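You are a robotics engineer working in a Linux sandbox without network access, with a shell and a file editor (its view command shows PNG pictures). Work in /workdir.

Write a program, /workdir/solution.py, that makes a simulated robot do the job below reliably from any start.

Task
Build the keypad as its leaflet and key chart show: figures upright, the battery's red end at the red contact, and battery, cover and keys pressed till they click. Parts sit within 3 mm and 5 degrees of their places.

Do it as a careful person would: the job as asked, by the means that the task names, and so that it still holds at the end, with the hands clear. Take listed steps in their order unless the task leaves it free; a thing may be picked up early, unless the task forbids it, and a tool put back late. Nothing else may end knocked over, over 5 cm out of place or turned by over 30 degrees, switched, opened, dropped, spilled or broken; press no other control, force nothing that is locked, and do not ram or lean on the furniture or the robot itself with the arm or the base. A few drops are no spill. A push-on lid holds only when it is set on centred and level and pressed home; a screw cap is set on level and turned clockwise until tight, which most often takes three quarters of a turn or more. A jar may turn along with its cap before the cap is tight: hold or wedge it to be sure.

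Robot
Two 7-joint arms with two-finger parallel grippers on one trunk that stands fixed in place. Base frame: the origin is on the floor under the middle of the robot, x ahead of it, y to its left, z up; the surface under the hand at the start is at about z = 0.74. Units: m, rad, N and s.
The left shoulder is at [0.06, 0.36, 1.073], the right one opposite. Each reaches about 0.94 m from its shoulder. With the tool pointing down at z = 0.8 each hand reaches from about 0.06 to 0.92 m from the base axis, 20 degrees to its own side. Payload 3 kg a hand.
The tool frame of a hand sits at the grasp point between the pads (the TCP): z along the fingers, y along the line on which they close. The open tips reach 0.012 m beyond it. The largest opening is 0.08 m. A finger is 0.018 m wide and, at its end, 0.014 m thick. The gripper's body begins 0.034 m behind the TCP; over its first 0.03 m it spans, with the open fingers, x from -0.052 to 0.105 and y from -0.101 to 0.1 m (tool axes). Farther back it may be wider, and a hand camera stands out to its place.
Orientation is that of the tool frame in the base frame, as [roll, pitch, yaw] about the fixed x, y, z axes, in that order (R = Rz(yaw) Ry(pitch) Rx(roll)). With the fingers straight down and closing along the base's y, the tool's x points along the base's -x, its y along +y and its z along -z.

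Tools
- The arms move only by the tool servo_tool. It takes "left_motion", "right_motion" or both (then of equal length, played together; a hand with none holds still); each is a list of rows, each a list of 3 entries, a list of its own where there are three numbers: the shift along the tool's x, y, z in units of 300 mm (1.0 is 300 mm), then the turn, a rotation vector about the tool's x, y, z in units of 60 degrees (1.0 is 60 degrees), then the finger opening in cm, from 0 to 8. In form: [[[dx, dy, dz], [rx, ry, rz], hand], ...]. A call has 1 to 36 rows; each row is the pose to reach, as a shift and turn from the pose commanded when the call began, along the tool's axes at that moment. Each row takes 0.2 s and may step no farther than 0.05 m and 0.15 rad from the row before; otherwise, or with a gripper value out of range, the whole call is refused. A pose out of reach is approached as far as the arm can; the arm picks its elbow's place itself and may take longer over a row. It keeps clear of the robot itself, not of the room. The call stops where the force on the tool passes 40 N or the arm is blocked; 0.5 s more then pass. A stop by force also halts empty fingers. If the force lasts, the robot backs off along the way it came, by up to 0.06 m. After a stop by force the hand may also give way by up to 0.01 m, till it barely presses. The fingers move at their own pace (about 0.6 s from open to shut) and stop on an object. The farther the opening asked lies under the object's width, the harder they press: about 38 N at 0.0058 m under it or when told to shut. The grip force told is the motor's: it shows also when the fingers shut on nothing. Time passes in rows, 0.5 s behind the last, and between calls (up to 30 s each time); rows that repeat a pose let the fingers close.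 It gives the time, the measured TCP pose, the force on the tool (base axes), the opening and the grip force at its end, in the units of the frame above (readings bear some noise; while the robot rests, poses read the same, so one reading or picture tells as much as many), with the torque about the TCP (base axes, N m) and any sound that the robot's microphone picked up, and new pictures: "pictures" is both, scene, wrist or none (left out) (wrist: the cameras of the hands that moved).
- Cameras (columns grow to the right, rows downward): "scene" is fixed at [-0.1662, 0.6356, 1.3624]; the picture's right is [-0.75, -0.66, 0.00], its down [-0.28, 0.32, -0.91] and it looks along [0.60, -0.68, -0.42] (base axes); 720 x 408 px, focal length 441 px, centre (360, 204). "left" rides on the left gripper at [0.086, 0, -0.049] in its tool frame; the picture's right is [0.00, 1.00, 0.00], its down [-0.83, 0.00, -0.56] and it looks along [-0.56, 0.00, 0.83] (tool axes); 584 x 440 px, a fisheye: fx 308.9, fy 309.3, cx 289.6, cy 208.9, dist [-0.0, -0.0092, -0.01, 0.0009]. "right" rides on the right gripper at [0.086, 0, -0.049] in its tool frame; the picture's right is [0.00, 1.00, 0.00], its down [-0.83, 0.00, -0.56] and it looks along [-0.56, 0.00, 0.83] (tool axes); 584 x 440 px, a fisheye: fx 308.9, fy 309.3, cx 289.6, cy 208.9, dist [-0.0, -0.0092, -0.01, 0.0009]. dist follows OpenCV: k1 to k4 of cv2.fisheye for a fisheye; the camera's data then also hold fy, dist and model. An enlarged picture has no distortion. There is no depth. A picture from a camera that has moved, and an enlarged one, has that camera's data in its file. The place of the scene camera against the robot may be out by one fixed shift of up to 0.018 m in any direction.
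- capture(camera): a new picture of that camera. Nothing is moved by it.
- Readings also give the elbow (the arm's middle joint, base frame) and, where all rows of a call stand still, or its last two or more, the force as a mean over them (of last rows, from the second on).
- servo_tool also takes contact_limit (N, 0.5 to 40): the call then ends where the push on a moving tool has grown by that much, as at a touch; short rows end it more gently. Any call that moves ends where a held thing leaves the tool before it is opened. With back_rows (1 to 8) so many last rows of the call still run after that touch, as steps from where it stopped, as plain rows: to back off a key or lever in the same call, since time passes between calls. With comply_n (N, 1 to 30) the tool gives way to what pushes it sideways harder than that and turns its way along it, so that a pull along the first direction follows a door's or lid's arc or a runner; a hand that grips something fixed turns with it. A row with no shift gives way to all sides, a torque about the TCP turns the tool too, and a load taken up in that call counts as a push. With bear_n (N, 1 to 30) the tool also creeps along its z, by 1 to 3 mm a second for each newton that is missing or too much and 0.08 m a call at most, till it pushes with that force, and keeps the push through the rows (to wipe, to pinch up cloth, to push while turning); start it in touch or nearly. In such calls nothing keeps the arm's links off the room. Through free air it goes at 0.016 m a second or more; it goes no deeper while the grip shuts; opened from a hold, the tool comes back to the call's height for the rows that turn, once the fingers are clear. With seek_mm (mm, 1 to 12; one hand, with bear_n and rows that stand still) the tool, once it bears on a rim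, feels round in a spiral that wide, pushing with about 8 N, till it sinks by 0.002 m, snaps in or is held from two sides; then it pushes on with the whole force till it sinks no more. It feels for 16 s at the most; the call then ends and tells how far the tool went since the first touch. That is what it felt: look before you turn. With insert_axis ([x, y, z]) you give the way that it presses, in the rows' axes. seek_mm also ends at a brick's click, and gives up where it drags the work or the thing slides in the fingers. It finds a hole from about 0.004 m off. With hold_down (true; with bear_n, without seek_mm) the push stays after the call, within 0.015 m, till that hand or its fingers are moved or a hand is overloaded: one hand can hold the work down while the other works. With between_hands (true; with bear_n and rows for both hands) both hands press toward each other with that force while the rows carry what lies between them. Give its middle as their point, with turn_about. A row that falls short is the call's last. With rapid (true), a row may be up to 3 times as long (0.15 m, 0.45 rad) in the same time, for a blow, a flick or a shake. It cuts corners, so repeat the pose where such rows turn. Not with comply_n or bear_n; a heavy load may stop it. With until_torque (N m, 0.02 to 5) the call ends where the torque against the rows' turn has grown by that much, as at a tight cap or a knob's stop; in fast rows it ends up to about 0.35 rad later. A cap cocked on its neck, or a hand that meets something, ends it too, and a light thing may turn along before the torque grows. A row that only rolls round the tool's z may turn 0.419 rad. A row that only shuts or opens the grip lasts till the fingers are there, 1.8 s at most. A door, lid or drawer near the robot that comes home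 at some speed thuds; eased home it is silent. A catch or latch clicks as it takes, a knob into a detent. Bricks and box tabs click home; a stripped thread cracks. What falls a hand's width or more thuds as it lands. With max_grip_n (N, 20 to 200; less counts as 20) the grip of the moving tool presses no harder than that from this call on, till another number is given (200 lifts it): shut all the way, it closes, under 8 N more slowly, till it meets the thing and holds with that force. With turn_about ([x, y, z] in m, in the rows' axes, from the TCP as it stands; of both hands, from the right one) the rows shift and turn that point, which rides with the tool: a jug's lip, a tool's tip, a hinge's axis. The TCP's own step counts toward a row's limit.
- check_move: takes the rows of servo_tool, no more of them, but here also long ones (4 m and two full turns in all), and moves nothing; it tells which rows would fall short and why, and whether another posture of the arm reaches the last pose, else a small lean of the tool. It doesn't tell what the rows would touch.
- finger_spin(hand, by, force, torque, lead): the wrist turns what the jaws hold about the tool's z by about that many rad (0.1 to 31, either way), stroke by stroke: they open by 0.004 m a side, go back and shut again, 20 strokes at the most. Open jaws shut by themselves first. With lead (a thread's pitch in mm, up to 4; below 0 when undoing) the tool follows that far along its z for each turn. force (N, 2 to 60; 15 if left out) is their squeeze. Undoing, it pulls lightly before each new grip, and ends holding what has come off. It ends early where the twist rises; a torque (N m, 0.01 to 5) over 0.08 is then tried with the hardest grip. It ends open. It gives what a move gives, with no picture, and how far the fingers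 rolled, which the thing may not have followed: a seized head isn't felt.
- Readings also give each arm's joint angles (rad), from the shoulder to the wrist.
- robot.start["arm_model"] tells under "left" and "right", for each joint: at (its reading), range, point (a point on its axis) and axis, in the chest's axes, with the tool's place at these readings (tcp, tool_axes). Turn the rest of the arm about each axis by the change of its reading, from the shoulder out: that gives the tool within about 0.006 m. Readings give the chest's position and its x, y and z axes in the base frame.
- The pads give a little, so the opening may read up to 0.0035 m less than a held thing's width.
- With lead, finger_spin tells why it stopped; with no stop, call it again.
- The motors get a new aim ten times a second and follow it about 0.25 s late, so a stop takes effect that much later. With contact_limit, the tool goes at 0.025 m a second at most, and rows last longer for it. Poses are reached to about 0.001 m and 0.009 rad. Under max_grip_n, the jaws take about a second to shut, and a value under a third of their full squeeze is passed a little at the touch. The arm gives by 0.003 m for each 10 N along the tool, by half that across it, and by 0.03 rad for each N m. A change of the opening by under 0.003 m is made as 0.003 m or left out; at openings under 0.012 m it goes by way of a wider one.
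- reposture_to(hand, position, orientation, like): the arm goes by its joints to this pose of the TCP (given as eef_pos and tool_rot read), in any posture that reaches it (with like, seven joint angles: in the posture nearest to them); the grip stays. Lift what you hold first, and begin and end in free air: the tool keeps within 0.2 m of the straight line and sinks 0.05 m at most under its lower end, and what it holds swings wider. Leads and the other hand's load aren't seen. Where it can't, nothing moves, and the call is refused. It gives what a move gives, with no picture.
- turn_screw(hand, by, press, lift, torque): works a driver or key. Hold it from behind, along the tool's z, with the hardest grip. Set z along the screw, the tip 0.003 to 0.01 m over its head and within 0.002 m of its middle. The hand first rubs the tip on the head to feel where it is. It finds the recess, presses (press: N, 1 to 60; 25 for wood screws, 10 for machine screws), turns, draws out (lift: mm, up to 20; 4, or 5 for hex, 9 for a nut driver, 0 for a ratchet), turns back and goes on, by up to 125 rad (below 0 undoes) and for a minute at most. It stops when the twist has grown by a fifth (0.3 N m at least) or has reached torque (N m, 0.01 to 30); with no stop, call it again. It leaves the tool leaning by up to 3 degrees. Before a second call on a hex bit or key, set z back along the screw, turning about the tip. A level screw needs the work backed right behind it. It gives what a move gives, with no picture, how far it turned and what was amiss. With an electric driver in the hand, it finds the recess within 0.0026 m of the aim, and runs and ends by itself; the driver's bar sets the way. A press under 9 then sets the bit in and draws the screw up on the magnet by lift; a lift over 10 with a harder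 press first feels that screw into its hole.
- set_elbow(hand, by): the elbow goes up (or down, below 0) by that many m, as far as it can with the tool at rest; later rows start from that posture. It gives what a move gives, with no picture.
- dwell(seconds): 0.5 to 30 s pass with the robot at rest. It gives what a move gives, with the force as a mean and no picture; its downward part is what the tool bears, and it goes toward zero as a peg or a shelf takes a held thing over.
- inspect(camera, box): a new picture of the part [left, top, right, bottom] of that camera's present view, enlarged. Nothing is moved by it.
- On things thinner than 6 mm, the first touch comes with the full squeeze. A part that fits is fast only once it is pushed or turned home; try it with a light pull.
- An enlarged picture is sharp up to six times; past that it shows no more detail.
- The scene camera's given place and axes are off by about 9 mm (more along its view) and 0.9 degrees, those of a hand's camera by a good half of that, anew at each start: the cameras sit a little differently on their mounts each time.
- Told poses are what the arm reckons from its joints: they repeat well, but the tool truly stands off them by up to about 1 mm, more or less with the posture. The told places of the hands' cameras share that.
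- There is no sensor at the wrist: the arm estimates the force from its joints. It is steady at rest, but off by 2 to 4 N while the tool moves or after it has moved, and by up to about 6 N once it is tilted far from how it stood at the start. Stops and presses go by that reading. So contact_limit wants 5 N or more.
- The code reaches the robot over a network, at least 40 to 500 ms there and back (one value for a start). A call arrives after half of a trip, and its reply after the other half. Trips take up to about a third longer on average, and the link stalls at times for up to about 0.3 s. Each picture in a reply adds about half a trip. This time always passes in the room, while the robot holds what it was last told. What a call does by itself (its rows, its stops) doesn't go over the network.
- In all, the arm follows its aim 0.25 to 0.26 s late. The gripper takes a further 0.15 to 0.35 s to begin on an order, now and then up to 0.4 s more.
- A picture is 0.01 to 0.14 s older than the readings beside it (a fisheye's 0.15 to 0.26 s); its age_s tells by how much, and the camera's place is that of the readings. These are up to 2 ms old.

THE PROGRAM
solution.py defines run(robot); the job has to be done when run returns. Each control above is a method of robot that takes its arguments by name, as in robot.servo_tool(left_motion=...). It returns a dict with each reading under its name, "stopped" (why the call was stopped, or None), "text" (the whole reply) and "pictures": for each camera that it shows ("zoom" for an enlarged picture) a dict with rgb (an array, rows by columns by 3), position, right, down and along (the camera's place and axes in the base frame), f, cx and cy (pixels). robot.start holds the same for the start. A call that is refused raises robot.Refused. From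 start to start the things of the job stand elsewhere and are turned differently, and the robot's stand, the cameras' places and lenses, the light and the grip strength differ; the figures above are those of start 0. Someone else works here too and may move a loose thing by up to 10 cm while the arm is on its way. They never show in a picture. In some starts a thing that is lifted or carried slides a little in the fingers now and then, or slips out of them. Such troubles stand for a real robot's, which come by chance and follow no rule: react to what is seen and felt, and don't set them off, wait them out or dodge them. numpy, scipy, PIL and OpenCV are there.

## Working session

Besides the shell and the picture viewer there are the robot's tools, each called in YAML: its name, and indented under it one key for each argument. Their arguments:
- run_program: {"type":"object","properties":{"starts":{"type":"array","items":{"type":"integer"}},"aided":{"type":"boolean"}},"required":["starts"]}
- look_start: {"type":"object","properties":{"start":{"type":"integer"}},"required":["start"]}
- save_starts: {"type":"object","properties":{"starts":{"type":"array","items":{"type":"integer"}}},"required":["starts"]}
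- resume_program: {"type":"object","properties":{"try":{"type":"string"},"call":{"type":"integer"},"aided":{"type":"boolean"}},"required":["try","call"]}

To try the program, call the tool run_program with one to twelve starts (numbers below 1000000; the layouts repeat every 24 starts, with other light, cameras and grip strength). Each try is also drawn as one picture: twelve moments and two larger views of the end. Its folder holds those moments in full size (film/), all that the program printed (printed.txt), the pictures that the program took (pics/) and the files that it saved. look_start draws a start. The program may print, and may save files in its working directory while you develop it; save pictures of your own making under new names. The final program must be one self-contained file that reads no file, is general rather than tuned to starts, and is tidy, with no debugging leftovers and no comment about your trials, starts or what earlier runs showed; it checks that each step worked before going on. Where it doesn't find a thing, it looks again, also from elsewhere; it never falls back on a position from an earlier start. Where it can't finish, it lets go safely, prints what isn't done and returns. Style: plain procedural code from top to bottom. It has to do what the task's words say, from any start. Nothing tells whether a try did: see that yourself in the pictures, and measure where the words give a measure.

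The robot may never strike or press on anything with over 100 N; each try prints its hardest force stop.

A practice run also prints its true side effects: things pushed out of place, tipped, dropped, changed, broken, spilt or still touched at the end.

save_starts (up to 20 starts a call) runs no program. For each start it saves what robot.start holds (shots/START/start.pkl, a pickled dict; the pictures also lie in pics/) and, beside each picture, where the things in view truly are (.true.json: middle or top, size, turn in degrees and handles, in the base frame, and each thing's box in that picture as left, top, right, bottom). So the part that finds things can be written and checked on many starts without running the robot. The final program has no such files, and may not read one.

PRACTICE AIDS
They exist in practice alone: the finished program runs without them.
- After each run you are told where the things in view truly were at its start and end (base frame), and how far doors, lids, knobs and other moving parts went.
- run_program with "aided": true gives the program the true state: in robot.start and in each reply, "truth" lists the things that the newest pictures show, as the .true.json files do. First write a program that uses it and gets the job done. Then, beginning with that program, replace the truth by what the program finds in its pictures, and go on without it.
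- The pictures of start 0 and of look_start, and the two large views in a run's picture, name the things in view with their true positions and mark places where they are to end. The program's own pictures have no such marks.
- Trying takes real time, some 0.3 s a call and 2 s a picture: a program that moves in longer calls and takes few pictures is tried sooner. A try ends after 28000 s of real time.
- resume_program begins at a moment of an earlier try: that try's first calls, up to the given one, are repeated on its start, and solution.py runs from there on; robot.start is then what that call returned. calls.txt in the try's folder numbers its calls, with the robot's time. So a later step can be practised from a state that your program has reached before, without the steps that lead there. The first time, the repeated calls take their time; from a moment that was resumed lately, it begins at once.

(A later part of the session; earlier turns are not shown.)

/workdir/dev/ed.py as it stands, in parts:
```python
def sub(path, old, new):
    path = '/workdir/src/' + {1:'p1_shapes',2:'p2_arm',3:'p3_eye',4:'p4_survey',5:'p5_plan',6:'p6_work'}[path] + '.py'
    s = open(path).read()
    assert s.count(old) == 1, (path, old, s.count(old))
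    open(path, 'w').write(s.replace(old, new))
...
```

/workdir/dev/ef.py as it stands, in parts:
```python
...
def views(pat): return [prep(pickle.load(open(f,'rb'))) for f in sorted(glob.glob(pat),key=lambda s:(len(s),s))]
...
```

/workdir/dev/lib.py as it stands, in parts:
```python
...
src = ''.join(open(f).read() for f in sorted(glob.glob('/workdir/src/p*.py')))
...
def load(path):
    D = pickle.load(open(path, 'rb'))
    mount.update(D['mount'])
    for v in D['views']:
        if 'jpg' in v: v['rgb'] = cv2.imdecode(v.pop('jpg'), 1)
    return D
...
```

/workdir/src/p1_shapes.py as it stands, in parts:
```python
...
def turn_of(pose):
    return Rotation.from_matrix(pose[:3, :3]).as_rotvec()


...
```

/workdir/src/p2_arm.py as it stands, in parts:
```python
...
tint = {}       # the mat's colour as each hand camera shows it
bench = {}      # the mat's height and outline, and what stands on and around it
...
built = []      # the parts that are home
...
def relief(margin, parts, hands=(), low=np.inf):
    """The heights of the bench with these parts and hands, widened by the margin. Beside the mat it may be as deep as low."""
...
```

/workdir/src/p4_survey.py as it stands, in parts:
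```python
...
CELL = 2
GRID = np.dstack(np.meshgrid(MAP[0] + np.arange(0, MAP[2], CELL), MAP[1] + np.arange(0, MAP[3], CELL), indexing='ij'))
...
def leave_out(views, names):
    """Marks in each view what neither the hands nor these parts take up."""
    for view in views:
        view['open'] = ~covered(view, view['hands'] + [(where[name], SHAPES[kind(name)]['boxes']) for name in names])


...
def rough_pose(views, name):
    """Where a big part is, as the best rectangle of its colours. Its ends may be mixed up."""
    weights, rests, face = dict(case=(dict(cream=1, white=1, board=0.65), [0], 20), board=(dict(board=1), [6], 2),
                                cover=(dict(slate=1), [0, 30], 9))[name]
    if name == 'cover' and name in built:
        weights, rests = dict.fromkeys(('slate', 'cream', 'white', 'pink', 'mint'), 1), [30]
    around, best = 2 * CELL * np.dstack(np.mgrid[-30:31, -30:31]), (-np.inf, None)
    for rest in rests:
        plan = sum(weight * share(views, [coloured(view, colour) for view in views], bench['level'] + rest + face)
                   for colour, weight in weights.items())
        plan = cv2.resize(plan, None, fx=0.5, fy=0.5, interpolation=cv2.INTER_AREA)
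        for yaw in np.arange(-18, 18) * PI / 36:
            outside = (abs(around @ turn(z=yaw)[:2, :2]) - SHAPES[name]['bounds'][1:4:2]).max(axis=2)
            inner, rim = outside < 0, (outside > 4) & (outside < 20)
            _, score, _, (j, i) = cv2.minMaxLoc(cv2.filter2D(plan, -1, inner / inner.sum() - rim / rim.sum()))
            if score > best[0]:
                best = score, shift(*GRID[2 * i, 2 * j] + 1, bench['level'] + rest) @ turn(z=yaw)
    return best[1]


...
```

```bash
cd /workdir; cat src/p5*.py src/p6*.py
```

```text
# -------------------------------------------------------------------------------- choosing a grip
# A hold tells the hand, the tool's pose in the part's frame as it comes (approach) and once the pads have turned
# the part square to them (grip), the width gripped, the opening to come with, and its cost.

LET_GO = dict(board=1, battery=0, cover=1.5, key=6.8)       # how high over its seat a part may be let go

# The grips to try: the tool's leans, its skews against the part's faces, how far in the tips reach, and the
# clearances: between pad and part, beside the hand and under it, with their cost.
PLAIN = dict(leans=np.arange(-6, 7) * 0.147, skews=(0,), reaches=(8,),
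             clearances=((5, 4, 1.8, 0), (3.5, 2.5, 1.8, 0.6), (2.2, 1, 1.8, 1.5)))
AWKWARD = dict(leans=np.arange(-30, 31) * 0.03, skews=np.arange(-5, 6) * 0.15, reaches=(8, 2.5),
               clearances=((4, 3, 1.8, 0), (2.5, 1, 1.2, 1), (2.5, 1, -0.7, 2.5)))


def facing(closing, lean):
    """The tool turned to close along this direction, pointing down but for a lean about it."""
    down = unit(closing[2] * closing - (0, 0, 1))
    pose = np.eye(4)
    pose[:3, :3] = np.c_[np.cross(closing, down), closing, down]
    return pose @ turn(y=lean)


def tip_at(point, attitude):
    """The tool in this attitude with the lowest edge of its fingertips on the point."""
    edge = np.array([-8 * np.clip(20 * attitude[2, 0], -1, 1), 0, TIP])
    return shift(*point - attitude[:3, :3] @ edge) @ attitude


def grips(name, search):
    """Ways to grip a lying part: a cost, the depth of grip, the width gripped, the tool's pose, and the grip."""
    pose, form = where[name], SHAPES[kind(name)]
    for (box, axes, depths, cost), skew in product(form['handles'], search['skews']):
        points, surface = carry(pose, corners(box)), carry(pose, form['skin'])
        middle, half = points.mean(axis=0), np.ptp(corners(box), axis=0)[abs(pose[2, :3]).argmax()] / 2
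        squared = shift(*middle) @ turn(z=skew) @ shift(*-middle) @ pose
        for way in (sign * squared[:3, 'xyz'.index(axis)] for axis in axes for sign in (1, -1)):
            if abs(way[2]) > 0.36 or skew and np.ptp(points @ way) > 35:
                continue
            between = surface[abs((surface - middle) @ np.cross(way, (0, 0, 1))) < 15] if skew else points
            for lean in search['leans']:
                attitude = facing(way, lean)
                for (rank, depth), reach in product(enumerate(depths), search['reaches']):
                    tip = middle + reach * attitude[:3, 2] * (1, 1, 0) + (0, 0, half - depth + 9 * abs(attitude[2, 0]))
                    goal = shift(*tip - way * ((tip - middle) @ way) - TIP * attitude[:3, 2]) @ attitude
                    extra = abs(lean) + 2 * abs(way[2]) + 0.15 * rank + abs(skew) + (8 - reach) * (0.1 + abs(skew))
                    yield cost + extra, depth, np.ptp(between @ way), goal, inv(squared) @ goal


def holds(name, price=lambda hand, grip, depth: 3 - depth / 4, search=PLAIN):
    """The holds that a hand can take without touching anything, cheapest first, with the price of what follows added."""
    options, chance = [], np.random.default_rng(link['troubles'])
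    whims = {hand: min(link['troubles'], 3) * 0.4 * chance.normal(size=(3, 3)) for hand in HANDS}
    for (cost, depth, width, pose, grip), hand in product(grips(name, search), HANDS):
        cost += strain(hand, pose)
        if cost < np.inf:
            cost += price(hand, grip, depth) + 0.2 * (tool(hand)[0, 3] < tool(OTHER[hand])[0, 3])
            options.append((cost + (whims[hand] * pose[:3, :3]).sum(), hand, pose, grip, width))
    reliefs = {margin: relief(margin, where, low=bottom(name, where[name])) for _, margin, _, _ in search['clearances']}
    tries = sorted(product(options, search['clearances']), key=lambda pair: pair[0][0] + pair[1][3])
    for (cost, hand, pose, grip, width), (gap, margin, room, extra) in tries:
        if cost < np.inf and width + 2 * gap < 80 and headroom(pose, hand_skin(width + 2 * gap), reliefs[margin]) > room:
            yield dict(hand=hand, approach=inv(where[name]) @ pose, grip=grip, width=width, opening=width + 2 * gap,
                       cost=cost + extra)


def room_at_seat(name, grip, width, heights):
    """How much lower than it must the hand could still go when it lets the part go onto its seat."""
    points = np.vstack([hand_skin(width), hand_skin(width + 5)])
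    return headroom(shift(z=LET_GO[kind(name)]) @ seat(name) @ grip, points, heights)


def all_but(name):
    return {other: pose for other, pose in where.items() if other != name}


def plan_direct(name):
    """A hold with which a hand can take the part straight to its seat, or None."""
    def price(hand, grip, depth):
        pose = seat(name) @ grip
        eye = (pose @ mount[hand])[2, 3] - pose[2, 3]
        if depth < 4 or eye < 5 and name not in BIG:
            return np.inf
        return strain(hand, pose) + (0 if name in BIG else max(0, 40 - eye) / 25)

    if kind(name) == 'key' and where[name][2, 2] < 0.98:
        return None
    heights = relief(2, all_but(name))
    return next((hold for hold in holds(name, price) if room_at_seat(name, hold['grip'], hold['width'], heights) > 0.9), None)


def at_its_turn(name, question):
    """The answer to a question about a part, supposing the parts before it were home."""
    now = dict(where)
    for earlier in PARTS[:PARTS.index(name)]:
        where[earlier] = seat(earlier)
    answer = question(name)
    where.clear()
    where.update(now)
    return answer


def free_places(name):
    """Places on the mat with room for the part, best where both hands reach and the fingers have room too."""
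    ground = relief(0, all_but(name), low=0)[::CELL, ::CELL]
    room = CELL * ndimage.distance_transform_edt(abs(ground - bench['level']) < 2)[::8, ::8]
    spare, places = room - SHAPES[kind(name)]['bounds'][1:4:2].min(), GRID[::8, ::8]
    cost = norm(places - (650, 0), axis=2) / 150 - np.minimum(spare, 50) / 15
    return places[spare > 10][np.argsort(cost[spare > 10])[:60]]


def plan_aside(name, options):
    """Of these holds, one to put the part down with, as upright as may be, and the tool's pose for that; or None."""
    turns = []
    for hold, lean in product(options, np.arange(-18, 19) * 0.05):
        part = facing(np.array([0, 1.0, 0]), lean) @ inv(hold['grip'])
        rest, angle = fallen(name, part)
        part = shift(*-part[:2, 3], bench['level'] + 1 - bottom(name, part)) @ part
        if angle < (0.6 if kind(name) == 'key' else 0.2):
            if carry(part @ hold['grip'], hand_skin(hold['opening']))[:, 2].min() > bench['level'] + 2:
                turns.append((hold['cost'] + 6 * (1 - rest[2, 2]) + 3 * angle, hold, part))
    heights, places, before, checks = relief(5, all_but(name)), free_places(name), where.get(name), 0
    for _, hold, part in sorted(turns, key=lambda option: option[0])[:60]:
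        for place, yaw in product(places, sorted(np.arange(-6, 6) * PI / 6, key=abs)):
            goal = shift(*place) @ turn(z=yaw) @ part
            pose = goal @ hold['grip']
            if (strain(hold['hand'], pose) < 0.5 and headroom(goal, SHAPES[kind(name)]['skin'], heights) > 0
                    and headroom(pose, hand_skin(hold['opening']), heights) > 1.8):
                if before is None or name not in PARTS or fallen(name, goal)[0][2, 2] < 0.9 or checks > 25:
                    return hold, pose
                where[name], checks = fallen(name, goal)[0], checks + 1
                direct, where[name] = at_its_turn(name, plan_direct), before
                if direct:
                    return hold, pose
    return None


def plan_press(name, point):
    """A hand and a pose with its shut fingertips on this point of a part."""
    options, heights = [], relief(2, where)
    for hand, yaw, lean in product(HANDS, np.arange(4) * PI / 2, PLAIN['leans']):
        pose = tip_at(carry(where[name], point), facing((seat(name) @ turn(z=yaw))[:3, 1], lean))
        swing = abs(yaw_of(hand, pose)[0] - yaw_of(hand, tool(hand))[0])
        cost = 3 * abs(lean) + strain(hand, pose) + 0.1 * swing + 0.5 * (tool(hand)[0, 3] < tool(OTHER[hand])[0, 3])
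        if cost < np.inf and headroom(pose, hand_skin(0), heights) > -3:
            options.append((cost, hand, pose))
    if not options:
        raise Trouble(f'no hand can press on {name}')
    return min(options, key=lambda option: option[0])[1:]


# ------------------------------------------------------------------------------ handling the parts

AIM_FROM = dict(board=14, battery=14, cover=10, key=13)      # how high over its seat a part is lined up
PRESS_ON = dict(battery=[(0, 0, 7)], cover=[(-7, 0, 20), (24, 0, 20), (-38, 0, 20)], key=[(0, 0, 7.4)])


def look_again(hand, name):
    """Measures a lying part from where the hand is, and makes sure that it is that part, that way round."""
    view = zoom(hand, outline(name, 9))
    if not measure(view, name, KNOWN):
        raise Trouble(f'{name} is not where it was')
    if name == 'battery':
        where[name] = levelled(where[name])
        if not red_end_shows([view], where[name]):
            raise Trouble('the battery does not lie as it did')
    if name in KEYS:
        figure, where[name] = read_figure([view], where[name])
        if figure not in (name, None):
            del where[name]
            raise Trouble(f'{figure} lies where {name} was')


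def pick(name, hold):
    """Takes the part up. Tells False, with nothing touched, if it lies otherwise than the hold was planned for."""
    hand, planned = hold['hand'], where[name]
    jaws[hand] = hold['opening']
    park(OTHER[hand])
    travel(hand, hover(hand, planned @ hold['approach']))
    look_again(hand, name)
    if not near(planned, where[name], 3, 0.1):
        return False
    goal = where[name] @ hold['approach']
    settle(hand, hover(hand, goal))
    if feel(hand, goal, step=8):
        settle(hand, goal)
    if not near(tool(hand), goal, 2.5, 0.03):
        raise Trouble(f'the fingers met something on their way to {name}')
    set_jaws(hand, 0)
    if not 9 < opening(hand) < hold['width'] + 4:
        set_jaws(hand, hold['opening'])
        raise Trouble(f'the fingers did not shut on {name}')
    held[hand] = name, hold['grip'] @ inv(goal) @ tool(hand)
    del where[name]
    lift(hand)
    return True


def let_go(hand, width):
    name = held[hand][0]
    where[name] = lying()[name]
    del held[hand]
    set_jaws(hand, width)
    lift(hand)


def put_down(hand, goal, width):
    """Sets the hand's load on the mat and measures it there."""
    name = held[hand][0]
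    travel(hand, hover(hand, goal))
    feel(hand, goal, step=8)
    let_go(hand, width)
    where[name] = fallen(name, where[name])[0]
    if kind(name) == 'key':
        figure, pose = examine_key(where.pop(name)[:3, 3])
        if pose is None:
            raise Trouble(f'{name} is not where it was put down')
        where[figure or name] = pose


def set_aside(name):
    """Moves a part to where it is easier to take, turning it toward upright; or, if it is hemmed in, a neighbour."""
    apart = {other: norm(where[other][:2, 3] - where[name][:2, 3]) for other in where if other not in built}
    for other, search in product(sorted(apart, key=apart.get)[:4], (PLAIN, AWKWARD)):
        if apart[other] > 130 or other in BIG and search is AWKWARD:
            continue
        plan = plan_aside(other, list(islice(holds(other, search=search), 150)))
        if plan:
            hold, goal = plan
            if pick(other, hold):
                put_down(hold['hand'], goal, hold['opening'])
            return
    raise Trouble(f'no way to grip {name}')


def bring_out(name):
    """Moves a key that the finished keypad would shut in. Tells True if there was no need."""
    if name not in where or at_its_turn(name, lambda key: next(holds(key), None)):
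        return True
    set_aside(name)
    return False


def watch(eye, hand):
    """Measures the hand's load and what it is to sit on in one picture. Gives how far sideways it is from its seat."""
    name, grip = held[hand]
    base, form = SEATS[name][0], SHAPES[kind(name)]
    around = outline(base) if name in BIG else carry(seat(name), corners((-45, 45, -45, 45, -8, 0)))
    view = zoom(eye, np.vstack([outline(name), around]))
    slides = [shift(x, 0, z) @ turn(y=y) for x, z, y in product((0, -3, 3, -6, 6), (0, -3, 3, 6), (0, -0.2, 0.2, -0.4, 0.4))]
    fits = []
    for steps, handicap in ((slides[:1], 0), (slides, 0.1)):
        if not fits or fits[0][0] < SURE[kind(name)] + 0.12:
            guesses = [tool(hand) @ shift(z=8) @ step @ shift(z=-8) @ inv(grip) for step in steps]
            pose, score = best_fit([view], form, guesses, IN_HAND * (1 if eye == hand else 8), [name], tool(hand), 12)
            fits.append((score - handicap, pose))
    score, pose = max(fits, key=lambda result: result[0])
    if score < SURE[kind(name)]:
        raise Trouble(f'{name} is not to be seen in the hand')
    held[hand] = name, inv(levelled(pose) if name == 'battery' else pose) @ tool(hand)
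    if not measure(view, base, KNOWN):
        raise Trouble(f'the {base} is not where it was')
    points = corners(form['bounds']) * (1, 1, 0)
    return norm((carry(lying()[name], points) - carry(seat(name), points))[:, :2], axis=1).max()


def line_up(eye, hand, width):
    """Brings the hand's load just over its seat."""
    name = held[hand][0]
    for _ in range(6):
        error = watch(eye, hand)
        goal = shift(z=AIM_FROM[kind(name)]) @ seat(name) @ held[hand][1]
        if strain(hand, goal) == np.inf or room_at_seat(name, held[hand][1], width, relief(1, where)) < -0.5:
            raise Trouble(f'{name} has slid too far in the fingers')
        if error < (1 if name in BIG else 0.6) and abs(goal - tool(hand))[2, 3] < 3:
            return
        if tool(hand)[2, 3] > goal[2, 3] + 3:
            settle(hand, at_height(goal, tool(hand)[2, 3]))
            if not feel(hand, goal):
                raise Trouble(f'{name} met something over its seat')
        settle(hand, goal)
    if error > 2:
        raise Trouble(f'{name} cannot be lined up')


def place(hand, width):
    """Lowers the hand's load onto its seat and lets go."""
    name, grip = held[hand]
    travel(hand, hover(hand, seat(name) @ grip))
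    eye = hand
    if name in BIG:
        jaws[OTHER[hand]] = 80
        eye = look_from([OTHER[hand]], seat(name)[:3, 3], 300, SIDE[hand], names=list(lying()))
    for _ in range(3):
        line_up(eye, hand, width)
        room = room_at_seat(name, held[hand][1], width, relief(1, where))
        lowest = -6 if name == 'battery' else max(0.5, LET_GO[kind(name)] - max(0, room - 0.9))
        feel(hand, shift(z=lowest) @ seat(name) @ held[hand][1], 18 if name == 'battery' else 9, step=2)
        if name in clicked or lying()[name][2, 3] - seat(name)[2, 3] < LET_GO[kind(name)] + 1.3:
            return let_go(hand, width + 5)
        move(hand, shift(z=AIM_FROM[kind(name)]) @ seat(name) @ held[hand][1], step=5)
    raise Trouble(f'{name} does not go onto its seat')


def look_at_seat(name, hand):
    """Measures a part that was let go over its seat, and what it sits on. A small part that has clicked is home."""
    base, where[name] = SEATS[name][0], seat(name)
    if name in BIG:
        hand = look_from([hand], seat(name)[:3, 3], 240, 0, names=list(where))
        view, slack, tilts = zoom(hand, outline(base)), LOOSE, np.vstack([np.zeros(3), np.eye(3), -np.eye(3)]) / 10
    elif name not in clicked:
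        view, slack, tilts = zoom(hand, carry(seat(name), corners((-40, 40, -40, 40, -8, 15)))), SEATED, np.zeros((1, 3))
    else:
        return
    found = name == 'cover' or measure(view, base, KNOWN)
    found = found and measure(view, name, slack, [shift(z=z) @ seat(name) @ turn(*tilt) for z in (0, 2, 5, 8) for tilt in tilts])
    if not found or name not in BIG and not on_seat(name, 9):
        del where[name]
        raise Trouble(f'{name} is not to be seen on its seat')


def press(name, point, force):
    """Presses on a part with shut fingers."""
    hand, pose = plan_press(name, point)
    jaws[hand] = 0
    park(OTHER[hand])
    travel(hand, hover(hand, pose))
    feel(hand, shift(z=-force - 5) @ pose, force, step=3)
    lift(hand)
    look_at_seat(name, hand)


def work_on(name):
    """Takes one step toward getting a part home, and tells whether it is."""
    for earlier in PARTS[:min(3, PARTS.index(name))]:
        if earlier not in built:
            work_on(earlier)
            return False
    link['fitting'] = name
    if name not in clicked and name not in where:
        unread = [other for other in where if other not in PARTS + BIG]
        if not unread or name not in KEYS:
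            raise Trouble(f'{name} has not been found')
        set_aside(unread[0])
        return False
    if name not in clicked and not on_seat(name, LET_GO[kind(name)] + 2.2):
        hold = plan_direct(name)
        if hold is None:
            set_aside(name)
        if hold is None or not pick(name, hold):
            return False
        place(hold['hand'], hold['width'])
        look_at_seat(name, hold['hand'])
    for force, point in zip((28 if name == 'cover' else 20, 32, 36), 3 * PRESS_ON.get(kind(name), [])):
        if name not in clicked and on_seat(name, 9):
            press(name, point, force)
    if name in clicked or on_seat(name, 2.2 if name == 'board' else 0.8):
        where[name] = where[name] if name in BIG and name in where else seat(name)
        built.append(name)
    return name in built


def free_hands():
    """Puts down what the hands hold, and raises them."""
    call('dwell', seconds=1)
    for hand in HANDS:
        if hand in held and opening(hand) < 9:
            del held[hand]
        if hand in held:
            name, grip = held[hand]
            if OTHER[hand] not in held:
                park(OTHER[hand])
            plan = plan_aside(name, [dict(hand=hand, grip=grip, opening=opening(hand) + 8, cost=0)])
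            put_down(hand, plan[1] if plan else shift(z=-150) @ tool(hand), opening(hand) + 8)
        lift(hand)


def begin(robot):
    start = robot.start
    link.update(robot=robot, readings=start, lens=start['pictures'], chest=1000 * np.array(start['chest position']),
                fitting=None, surveys=0, calibrated=[], unsure=True)
    for hand in HANDS:
        picture = start['pictures'][hand]
        lens = shift(*1000 * np.array(picture['position']))
        lens[:3, :3] = Rotation.from_matrix(np.c_[picture['right'], picture['down'], picture['along']]).as_matrix()
        mount[hand], jaws[hand] = inv(tool(hand)) @ lens, 80
    bench.update(level=745, mat=(shift(z=745), np.zeros((1, 6))), rests=[], clutter=np.zeros(MAP[2:], np.float32))
    built.append('case')


def persist(rounds, step, name):
    """Repeats a step until it tells that it is done. After any trouble the bench is looked over anew."""
    link['troubles'] = 0
    for _ in range(rounds):
        try:
            if link['unsure']:
                free_hands()
                take_stock(name)
                link['unsure'] = False
            if step(name):
                return True
        except Trouble as trouble:
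            print(f'Looking again: {trouble}.')
            link.update(unsure=True, troubles=link['troubles'] + 1)
    return False


def run(robot):
    begin(robot)
    for name in PARTS:
        for key in KEYS if name == 'cover' else ():
            persist(6, bring_out, key)
        if not persist(14, work_on, name) and name not in KEYS:
            break
    for step in (free_hands, free_hands, lambda: park('left'), lambda: park('right')):
        try:
            step()
        except Trouble as trouble:
            print(f'While clearing the hands: {trouble}.')
    missing = [name for name in PARTS if name not in built]
    print('Not fitted: ' + ', '.join(missing) if missing else 'The keypad is built.')
```

```bash
cd /workdir; cat dev/ed.py dev/mk.sh dev/hookbase.py dev/hooklog.py dev/lib.py dev/sv.py dev/t18.py dev/t19.py; ls runs
```

```text
def sub(path, old, new):
    path = '/workdir/src/' + {1:'p1_shapes',2:'p2_arm',3:'p3_eye',4:'p4_survey',5:'p5_plan',6:'p6_work'}[path] + '.py'
    s = open(path).read()
    assert s.count(old) == 1, (path, old, s.count(old))
    open(path, 'w').write(s.replace(old, new))
def block(path, start, end, new):
    path = '/workdir/src/' + {1:'p1_shapes',2:'p2_arm',3:'p3_eye',4:'p4_survey',5:'p5_plan',6:'p6_work'}[path] + '.py'
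    s = open(path).read()
    a = s.index(start); b = s.index(end, a + 1) if end else len(s)
    open(path, 'w').write(s[:a] + new + s[b:])
#!/bin/bash
cd /workdir; cat src/p*.py dev/hookbase.py dev/hooklog.py > solution.py; echo "MAXT = ${1:-2}" >> solution.py; python3 -c "import ast;ast.parse(open('solution.py').read())" && echo ok


# ======== dev hook
import pickle, time
np.set_printoptions(precision=2, suppress=True, linewidth=200)
VIEWS = []
_zoom = zoom
def zoom(hand, points):
    v = _zoom(hand, points)
    v['n'] = len(VIEWS); v['fits'] = []
    VIEWS.append({**{k: x for k, x in v.items() if k != 'rgb'}, 'blurred': {}, 'jpg': cv2.imencode('.png', v['rgb'])[1], 'where': dict(lying()), 'built': list(built)})
    return v
def dump(name='views.pkl', **more):
    pickle.dump(dict(views=[{k: (x if k != 'blurred' else {}) for k, x in v.items() if k != 'colours'} for v in VIEWS], mount=mount, where=where, tint=tint, **more), open(name, 'wb'))
TN = {'circuit board':'board','battery cell':'battery','keypad cover':'cover','keypad case':'case'}
TN.update({w+' key cap':k for w,k in zip('zero one two three four five six seven eight nine clear total'.split(),'0123456789C=')})
def truth_pose(t):
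    n = TN[t['name']]; c = 1000 * np.array(t['centre'])
    if n in ('board', 'cover', 'case'): c[2] = 1000 * t['foot_top_z'][0]
    return shift(*c) @ turn(z=np.radians(t['yaw'] + 90))

import sys, traceback
T0 = time.time(); SPENT = {}; NCALL = [0]; TRUTH = {}; DEPTH = [0]
def log(*a): print(f"[{NCALL[0]:4d} {link['readings'].get('time_s', 0):6.0f}s]" + ' ' * DEPTH[0], *a)
_call = call
LAST = [0]; SW = []; COUNT = {}
def swivel(hand):
    W = reaching(hand, tool(hand))[0]; E = elbow(hand) - link['chest'] - (60, 360 * SIDE[hand], 0)
    side = unit(np.cross((0, 0, 1), W)); up = unit(np.cross(W, side))
    return np.degrees(np.arctan2(E @ side, E @ up))
def call(control, **k):
    t = time.time(); r = _call(control, **k); NCALL[0] += 1; COUNT[control] = COUNT.get(control, 0) + 1; SPENT[control] = SPENT.get(control, 0) + time.time() - t
    for t in r.get('truth') or []:
        if t['name'] in TN: TRUTH[TN[t['name']]] = (t, NCALL[0])
    heard = [l for l in r['text'].splitlines() if l.startswith('heard')]
    dt = r.get('time_s', 0) - LAST[0]; LAST[0] = r.get('time_s', LAST[0])
    if 'left_elbow' in r:
        for h in HANDS:
            if h + '_motion' in k or k.get('hand') == h:
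                sw = swivel(h); q = r[h + '_joint angles']; SW.append(abs(sw))
                if abs(sw) > 55 or abs(q[6] + 0.785) > 2.82 or control == 'set_elbow' and abs(sw) > 30 or dt > 16 and 0: log('  ~', control, h, 'swivel', round(sw), np.array(q), tool(h)[:3, 3].round(), 'dt', round(dt))
    for l in r['text'].splitlines():
        if 'short' in l and not r.get('stopped'): log('  ~', l[:200])
    if r.get('stopped') or heard: log('  *', control, (r.get('stopped') or '')[15:75 if 'changed by' in (r.get('stopped') or '') else 220], heard, {h: (tool(h)[:3, 3].round(1).tolist(), round(opening(h), 1)) for h in HANDS if h + '_motion' in k})
    return r
def terr(name, pose):
    if name not in TRUTH or NCALL[0] - TRUTH[name][1] > 1: return ''
    t = TRUTH[name][0]; P = truth_pose(t); o = offset(P, pose)
    return f"err {o[:3].round(1)} {np.degrees(o[3:]).round(1)} tilt {t['tilt']}"
def short(x):
    if isinstance(x, np.ndarray): return f"<{x[:3, 3].round(1)} {np.degrees(turn_of(x)).round(0)}>" if x.shape == (4, 4) else str(x.round(1)) if x.size < 7 else 'arr'
    if isinstance(x, dict): return f"view{x['n']}" if 'rgb' in x else str({k: short(v) for k, v in x.items() if k != 'approach'}).replace("'", '')
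    if isinstance(x, (list, tuple)): return '(' + ', '.join(short(v) for v in x[:4]) + ')'
    if isinstance(x, (float, np.floating)): return f'{x:.2f}'
    return str(x)
def traced(fname, after=None, before=True):
    f = globals()[fname]
    def g(*a, **k):
        if before: log(fname, short(a))
        DEPTH[0] += 1
        try: r = f(*a, **k)
        finally: DEPTH[0] -= 1
        if after: log('=', fname, '' if before else short(a), short(r), after(r, *a))
        return r
    globals()[fname] = g
SC = [0]
_best_fit = best_fit
def best_fit(views, *a, **k):
    r = _best_fit(views, *a, **k); SC.append(round(float(r[1]), 2)); views[0]['fits'].append((a[3], r[0], r[1])); return r
def scores():
    s = SC[1:]; del SC[1:]; return f'sc {s} v{len(VIEWS) - 1}'
for n in ('take_stock', 'pick', 'put_down', 'set_aside', 'place', 'press', 'calibrate'): traced(n)
traced('examine_key', lambda r, *a: scores() + ' ' + (terr(r[0], r[1]) if r[0] else ''), False)
traced('examine_battery', lambda r, *a: scores() + ' ' + (terr('battery', r) if r is not None else ''), False)
traced('locate_big', lambda r, n: short(where[n]) + scores() + terr(n, where[n]), False)
traced('look_again', lambda r, h, n: short(where[n]) + scores() + terr(n, where[n]), False)
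traced('watch', lambda r, e, h: str(offset(seat(held[h][0]), lying()[held[h][0]]) * [1, 1, 1, 57.3, 57.3, 57.3]) + scores() + terr(held[h][0], lying()[held[h][0]]), False)
traced('look_at_seat', lambda r, n, h: 'clicked' if n in clicked and n not in BIG else str(offset(seat(n), where[n]) * [1, 1, 1, 57.3, 57.3, 57.3]) + scores() + terr(n, where[n]), False)
_watch = watch
GRIP0 = {}
_place = place
def place(hand, width):
    GRIP0[hand] = held[hand][1]; return _place(hand, width)
def watch(e, h):
    n = held[h][0]
    try: return _watch(e, h)
    finally:
        if n in TRUTH and NCALL[0] - TRUTH[n][1] <= 1:
            t = TRUTH[n][0]; a = (inv(tool(h)) @ truth_pose(t))[:3, 3] - inv(GRIP0[h])[:3, 3]
            VIEWS[-1].update(truth=t, grip0=GRIP0[h], holder=h, holder_tool=tool(h))
            if norm(a) > 2.5 or t['tilt'] > 3 and n != 'battery': log('   SLID', n, a, 'tilt', t['tilt'], 'open', round(opening(h), 1), 'seen', inv(held[h][1])[:3, 3] - inv(GRIP0[h])[:3, 3])
_persist = persist
class Stop(BaseException): pass
TROUBLES = [0]
_Tinit = Trouble.__init__
def _init(self, *a):
    _Tinit(self, *a); TROUBLES[0] += 1; log('!!', *a, scores())
Trouble.__init__ = _init
_free = free_hands
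def free_hands():
    if TROUBLES[0] > MAXT: raise Stop()
    _free()
_run = run
def run(robot):
    import io, contextlib
    buf = io.StringIO()
    try:
        with contextlib.redirect_stdout(buf): _run(robot)
    except Stop: print('stopped by hook')
    except Exception: print(traceback.format_exc()[-1500:])
    finally:
        open('log.txt', 'w').write(buf.getvalue()); dump(bench=bench, built=built)
        print('\n'.join(l[:170] for l in buf.getvalue().splitlines() if '!!' in l or 'SLID' in l or not l.startswith('[') and not l.startswith('Looking'))[-1200:])
        print('built', len(built), 'real', round(time.time() - T0), 'views', len(VIEWS), {k[:5]: (COUNT[k], round(v)) for k, v in SPENT.items()}, 'swivel', round(max(SW or [0])), 'cpu', round(time.process_time()))
import sys, pickle, glob, time
src = ''.join(open(f).read() for f in sorted(glob.glob('/workdir/src/p*.py')))
exec(src)
def load(path):
    D = pickle.load(open(path, 'rb'))
    mount.update(D['mount'])
    for v in D['views']:
        if 'jpg' in v: v['rgb'] = cv2.imdecode(v.pop('jpg'), 1)
    return D
def montage(images, cols, out, scale=1.0, rot=True):
    ims = [cv2.resize(np.ascontiguousarray(i[::-1, ::-1] if rot else i), None, fx=scale, fy=scale, interpolation=cv2.INTER_AREA) for i in images]
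    h = max(i.shape[0] for i in ims); w = max(i.shape[1] for i in ims)
    rows = (len(ims) + cols - 1) // cols
    M = np.zeros((rows * h, cols * w, 3), np.uint8)
    for k, i in enumerate(ims):
        M[k // cols * h:k // cols * h + i.shape[0], k % cols * w:k % cols * w + i.shape[1]] = i
    cv2.imwrite(out, M[..., ::-1])
def overlay(view, form, pose, img=None, col=(255, 0, 0), screens=None, reach=1):
    img = view['rgb'].copy() if img is None else img
    pts, planes, w = trace(view, form, pose, reach, screens)
    if len(pts):
        px = pixels(view, carry(inv(camera(view)) @ pose, pts))
        for p in px:
            cv2.circle(img, (int(round(p[0] * 8)), int(round(p[1] * 8))), 8, col, -1, cv2.LINE_AA, 3)
    return img
import json
TN = {'circuit board':'board','battery cell':'battery','keypad cover':'cover','keypad case':'case'}
TN.update({w+' key cap':k for w,k in zip('zero one two three four five six seven eight nine clear total'.split(),'0123456789C=')})
def truth_of(s):
    T = {}
    for f in glob.glob(f'/workdir/shots/{s}/pics/*.true.json'):
        j = json.load(open(f))
        for t in (j if isinstance(j, list) else j['things']): T[t['name']] = t
    return T
def truth_pose(t):
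    n = TN[t['name']]; c = 1000 * np.array(t['centre'])
    if n in ('board', 'cover', 'case'): c[2] = 1000 * t['foot_top_z'][0]
    return shift(*c) @ turn(z=np.radians(t['yaw'] + 90))
def truth_where(s):
    W = {TN[n]: truth_pose(t) for n, t in truth_of(s).items() if n in TN}
    W['case'] = shift(W['board'][0, 3] - 76, W['board'][1, 3] - 170, 749)
    return W
# show views with their fits: sv.py run v v v ...
exec(open('/workdir/dev/lib.py').read())
run = glob.glob(f'/workdir/runs/{sys.argv[1]}*')[0]
D = load(run + '/views.pkl'); ims = []
for n in map(int, sys.argv[2:]):
    v = D['views'][n]; img = v['rgb'].copy()
    for k, (names, pose, sc) in enumerate(v.get('fits', [])):
        overlay(v, SHAPES[kind(names[0])], pose, img, [(255,0,0),(0,0,255),(255,255,0),(255,0,255)][k % 4])
    img = np.ascontiguousarray(img[::-1, ::-1]); cv2.putText(img, str(n), (5, 20), 0, 0.6, (255,255,0), 2); ims.append(img)
montage(ims, min(3, len(ims)), '/workdir/dev/m.png', 1, rot=False)
exec(open('/workdir/dev/lib.py').read().replace("exec(src)", "exec(src.replace('    return best[1]\\n\\n\\ndef map', '    return best\\n\\n\\ndef map'))"))
np.set_printoptions(precision=1, suppress=True, linewidth=200)
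lying = lambda: where
for run, firsts, B in (('024_start2', (0, 47, 62), []), ('024_start17', (0, 43), []), ('024_start20', (0,), []), ('022_start6', (0,), []), ('022_start6', (100,), ['cover']), ('021_start0', (0,), [])):
    D = load(f'/workdir/runs/{run}/views.pkl'); tint.update(D['tint'])
    for first in firsts:
        bench.update(level=745 if first == 0 else 749); built[:] = ['case'] + B; where.clear()
        views = D['views'][first:first + 8]; leave_out(views, [])
        t0 = time.time()
        print(run, first, *[f"{n} {r[0]:.2f} {r[1][:3, 3]} {np.degrees(turn_of(r[1])[2]):.0f};" for n in ('cover', 'case', 'board') for r in [rough_pose(views, n)]], round(time.time() - t0))
exec(open('/workdir/dev/lib.py').read().replace("exec(src)", "exec(src.replace('    return best[1]\\n\\n\\ndef map', '    return best\\n\\n\\ndef map'))"))
np.set_printoptions(precision=1, suppress=True, linewidth=200)
lying = lambda: where
F = SHAPES['cover']; E = F['edges']
plate = (abs(E[:, 0]) > 80) | (abs(E[:, 1]) > 45); window = ~plate & (E[:, 0] > 40); stems = ~plate & ~window
for run, cy in (('025_start2', -145), ('025_start4', 5), ('025_start20', -145), ('024_start17', None)):
    D = load(f'/workdir/runs/{run}/views.pkl')
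    for v in D['views']:
        if 'truth' not in v or TN[v['truth']['name']] != 'cover': continue
        where.clear(); where.update(v['where'])
        T = truth_pose(v['truth']); c = [f[1] for f in v['fits'] if f[0][0] == 'case'][-1]
        G = v['holder_tool'] @ inv(v['grip0'])
        out = [f"case {c[:3, 3] - (740, cy or 65, 749)} truth {T[:3, 3] - (740, cy or 65, 779)} grip0 {offset(T, G)[:3]}"]
        for nm, sel in (('all', plate | ~plate), ('plate', plate), ('stems', stems), ('st+pl', stems | plate)):
            p, sc = best_fit([v], dict(F, edges=E[sel]), [G], IN_HAND * 8, ['cover'], v['holder_tool'], 12)
            out.append(f'{nm} {sc:.2f} {offset(T, p)[:3]}')
        p, sc = best_fit([v], F, [G], np.array([3, 3, 0.05, 0.03, 0.03, 0.03]), ['cover'], v['holder_tool'], 12)
        print(v['n'], *out, f'zfix {sc:.2f} {offset(T, p)[:3]}')
D = load('/workdir/runs/025_start2/views.pkl'); tint.update(D['tint']); bench.update(level=749); views = D['views'][58:66]; leave_out(views, [])
print(rough_pose(views, 'case'))
ims = []
for cols in (('cream', 'white'), ('board',), ('mat',), ('slate',)):
    ims.append(np.uint8(255 * np.dstack([share(views, [coloured(v, *cols) for v in views], 769)[100:400, 150:500]] * 3).clip(0, 1)))
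montage(ims + [v['rgb'][::2, ::2] for v in views[4:]], 4, '/workdir/dev/m.png', 1.2)
002_start1
004_start0
005_start0
006_start0
007_start0
008_start0
009_start0
010_start0
011_start0
012_start0
013_start0
014_start0
015_start0
015_start1
015_start20
016_start1
016_start15
016_start20
016_start21
016_start4
016_start9
017_start0
018_start23
019_start17
020_start0
021_start0
022_start1
022_start17
022_start2
022_start20
022_start3
022_start4
022_start5
022_start6
023_start20
024_start17
024_start2
024_start20
025_start2
025_start20
025_start4
```

```bash
cd /workdir; cat > /tmp/e.py <<'EOF'
exec(open('dev/ed.py').read())
sub(4, """    around, best = 2 * CELL * np.dstack(np.mgrid[-30:31, -30:31]), (-np.inf, None)
""", """    around, best = 2 * CELL * np.dstack(np.mgrid[-30:31, -30:31]), (-np.inf, None)
    in_view = np.uint8((abs(GRID[::2, ::2] - (720, 0)) < (230, 500)).all(axis=2))
""")
sub(4, "cv2.minMaxLoc(cv2.filter2D(plan, -1, inner / inner.sum() - rim / rim.sum()))", "cv2.minMaxLoc(cv2.filter2D(plan, -1, inner / inner.sum() - rim / rim.sum()), in_view)")
sub(6, "relief(1, where)) < -0.5:", "relief(1, where)) < -2.5:")
EOF
python3 /tmp/e.py
cat > dev/t20.py <<'EOF'
exec(open('/workdir/dev/lib.py').read().replace("exec(src)", "exec(src.replace('    return best[1]\\n\\n\\ndef map', '    return best\\n\\n\\ndef map'))"))
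np.set_printoptions(precision=1, suppress=True, linewidth=200)
lying = lambda: where
D = load('/workdir/runs/025_start2/views.pkl'); tint.update(D['tint']); bench.update(level=749); views = D['views'][58:66]; leave_out(views, [])
built[:] = ['case', 'board', 'battery']
for n in ('cover', 'case', 'board'):
    r = rough_pose(views, n); print(n, round(r[0], 2), r[1][:3, 3], np.degrees(turn_of(r[1])[2]))
print(D['bench']['mat'])
EOF
python3 dev/t20.py; python3 dev/t19.py | head -30
```

```text
cover 0.84 [ 749. -301.  749.] 0.0
case 0.41 [ 693. -137.  749.] -89.99999999999999
board 0.51 [ 741. -145.  755.] 0.0
(array([[   0. ,   -1. ,    0. ,  839. ],
       [   1. ,    0. ,    0. , -145. ],
       [   0. ,    0. ,    1. ,  749.2],
       [   0. ,    0. ,    0. ,    1. ]]), array([[-319.,  319., -297.,  297.,   -1.,    0.]]))
51 case [-0.3  0.5  0.2] truth [ 1.  1. 35.] grip0 [-0.3 -0.5  0.7] all 0.53 [-0.8  2.   0.9] plate 0.51 [-1.6  1.   0. ] stems 0.59 [-0.6 -0.9 -0.6] st+pl 0.54 [-0.8  1.9  0.9] zfix 0.52 [-0.8  1.7  0.7]
52 case [ 0.   0.2 -0.3] truth [ 0. -2.  8.] grip0 [0.1 0.3 1.5] all 0.63 [-0.8  2.6  2. ] plate 0.87 [-0.8  2.7  2.1] stems 0.66 [-0.5 -0.4  0.2] st+pl 0.67 [-0.8  2.6  2. ] zfix 0.61 [-0.7  2.1  1.6]
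53 case [-0.   0.2 -0.1] truth [ 0. -1.  7.] grip0 [0.3 0.4 1.5] all 0.58 [-0.3  2.2  2.2] plate 0.81 [0.1 1.4 1.4] stems 0.51 [ 0.7 -1.1  0.2] st+pl 0.61 [-0.3  2.2  2.1] zfix 0.56 [-0.2  1.4  1.5]
54 case [ 0.1  0.2 -0.3] truth [ 0. -2.  8.] grip0 [0.3 0.2 1.2] all 0.58 [-0.4  2.6  1.5] plate 0.85 [-0.3  2.6  1.5] stems 0.60 [-0.2  0.1  0.2] st+pl 0.60 [-0.4  2.5  1.5] zfix 0.58 [-0.3  2.3  1.3]
55 case [-0.   0.1 -0.3] truth [ 0. -4.  8.] grip0 [0.4 0.2 1.2] all 0.55 [-0.1  2.6  2.4] plate 0.85 [-0.   2.6  2.4] stems 0.62 [ 0.1 -0.3  0.7] st+pl 0.60 [-0.   2.6  2.4] zfix 0.51 [0.2 1.2 1.2]
56 case [ 0.2  0.1 -0.2] truth [ 1. -3.  8.] grip0 [-0.6  0.1  0.9] all 0.61 [-0.7  2.6  1.7] plate 0.88 [-0.7  2.6  1.7] stems 0.69 [-0.3 -0.3 -0.1] st+pl 0.64 [-0.7  2.6  1.7] zfix 0.57 [-0.5  1.7  0.9]
57 case [-0.  -0.1 -0.3] truth [ 1. -2.  8.] grip0 [-0.2 -0.5  0.4] all 0.60 [-0.7  1.5  1.1] plate 0.87 [-0.7  1.6  1.1] stems 0.61 [-0.5 -1.3 -0.6] st+pl 0.64 [-0.7  1.5  1.1] zfix 0.54 [-0.6  0.7  0.4]
47 case [-1.4  1.1  0.6] truth [ 0.  2. 34.] grip0 [-0.  -0.6  1.3] all 0.69 [-1.3  0.4  0.5] plate 0.47 [-1.1  0.6  0.6] stems 0.84 [-0.9 -0.3  0.1] st+pl 0.69 [-1.3  0.4  0.5] zfix 0.70 [-1.7  1.4  1.3]
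48 case [-1.4  0.9  0.4] truth [ 0.  0. 10.] grip0 [-0.3  0.2  1.6] all 0.72 [-2.3  2.1  1.5] plate 0.95 [-2.   0.7  0.1] stems 0.81 [-1.3  0.4  0.2] st+pl 0.72 [-2.3  2.1  1.5] zfix 0.72 [-2.3  2.2  1.6]
49 case [-1.3  0.9  0.4] truth [ 1. -1.  7.] grip0 [-0.4 -0.3  2.9] all 0.74 [-2.2  1.8  2.6] plate 0.89 [-2.   0.5  1.4] stems 0.81 [-1.4  0.5  1.6] st+pl 0.74 [-2.2  1.8  2.6] zfix 0.74 [-2.3  2.   2.9]
55 case [-0.8  0.6  0.4] truth [ 0.  1. 35.] grip0 [-0.  -0.4  0.6] all 0.71 [-1.   0.6  0.8] plate 0.80 [-1.  -0.6 -0.5] stems 0.83 [-0.5 -0.1  0.3] st+pl 0.71 [-1.   0.6  0.8] zfix 0.71 [-0.8  0.4  0.6]
56 case [2.5 0.7 0.8] truth [ 0. -1.  9.] grip0 [-0.3 -0.6  0.8] all 0.69 [-1.1  0.2  1.2] plate 0.94 [ 0.  -0.5  0.5] stems 0.83 [-0.7 -0.5  0.8] st+pl 0.69 [-1.1  0.2  1.2] zfix 0.68 [-0.9 -0.2  0.8]
57 case [-0.8  0.7  0.9] truth [3. 0. 9.] grip0 [-0.3 -0.5  0.6] all 0.68 [-1.1  0.5  1.8] plate 0.91 [-1.1 -0.9  0.3] stems 0.83 [-0.5 -0.4  1.1] st+pl 0.67 [-1.1  0.5  1.8] zfix 0.64 [-0.4 -0.7  0.6]
58 case [-0.7  0.7  0.8] truth [0. 0. 9.] grip0 [ 0.4 -0.5  0.7] all 0.68 [-0.7 -0.   1. ] plate 0.92 [ 0.4 -0.7  0.2] stems 0.80 [-0.4 -0.5  0.7] st+pl 0.68 [-0.7 -0.   1. ] zfix 0.67 [-0.5 -0.3  0.7]
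65 case [ 0.5 -1.2  1.8] truth [ 1. -2. 34.] grip0 [-0.1  0.4  0.6] all 0.74 [-1.2  0.2  2.1] plate 0.87 [-1.1 -0.8  1.2] stems 0.90 [-0.5 -1.   1.5] st+pl 0.74 [-1.2  0.2  2.1] zfix 0.67 [-0.5 -1.4  0.6]
66 case [ 0.3 -1.5  1.5] truth [ 1. -2. 10.] grip0 [-0.   0.5  0.6] all 0.75 [-1.2  0.2  2.6] plate 0.96 [-1.  -1.1  1.3] stems 0.88 [-0.4 -1.3  1.7] st+pl 0.75 [-1.2  0.2  2.6] zfix 0.64 [-0.5 -1.8  0.5]
(0.41025373339653015, array([[   0.,    1.,    0.,  693.],
       [  -1.,    0.,    0., -137.],
       [   0.,    0.,    1.,  749.],
       [   0.,    0.,    0.,    1.]]))
```

```bash
cd /workdir; python3 dev/t18.py; grep -n "take_stock" runs/025_start2/log.txt
```

```text
024_start2 0 cover 0.86 [ 829. -333.  745.] -45; case 0.71 [ 741. -141.  745.] 0; board 0.77 [817.  27. 751.] 0; 2
024_start2 47 cover 0.87 [ 829. -329.  749.] -45; case 0.72 [ 741. -145.  749.] 0; board 0.61 [657.  27. 755.] -90; 2
024_start2 62 cover 0.87 [ 829. -329.  749.] -45; case 0.68 [ 741. -141.  749.] 0; board 0.47 [ 593. -125.  755.] -90; 2
024_start17 0 cover 0.86 [ 817. -117.  745.] 0; case 0.71 [741.  51. 745.] 0; board 0.78 [817. 227. 751.] 0; 2
024_start17 43 cover 0.88 [ 813. -117.  749.] 0; case 0.72 [741.  63. 749.] 0; board 0.62 [ 637. -157.  755.] 0; 2
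024_start20 0 cover 0.88 [ 793. -361.  745.] -90; case 0.71 [ 741. -141.  745.] 0; board 0.74 [817.  27. 751.] 0; 3
022_start6 0 cover 0.86 [865. -33. 745.] 70; case 0.70 [789. 151. 745.] 0; board 0.78 [865. 327. 751.] 0; 3
022_start6 100 cover 0.78 [789. 155. 779.] 0; case 0.41 [ 821. -421.  749.] 0; board 0.13 [ 529. -461.  755.] 40; 3
021_start0 0 cover 0.86 [ 817. -117.  745.] 0; case 0.70 [741.  51. 745.] 0; board 0.80 [817. 227. 751.] 0; 3
1:[   1      2s] take_stock (board)
71:[ 246    472s] take_stock (cover)
75:[ 271    530s] take_stock (cover)
79:[ 298    595s] take_stock (cover)
```

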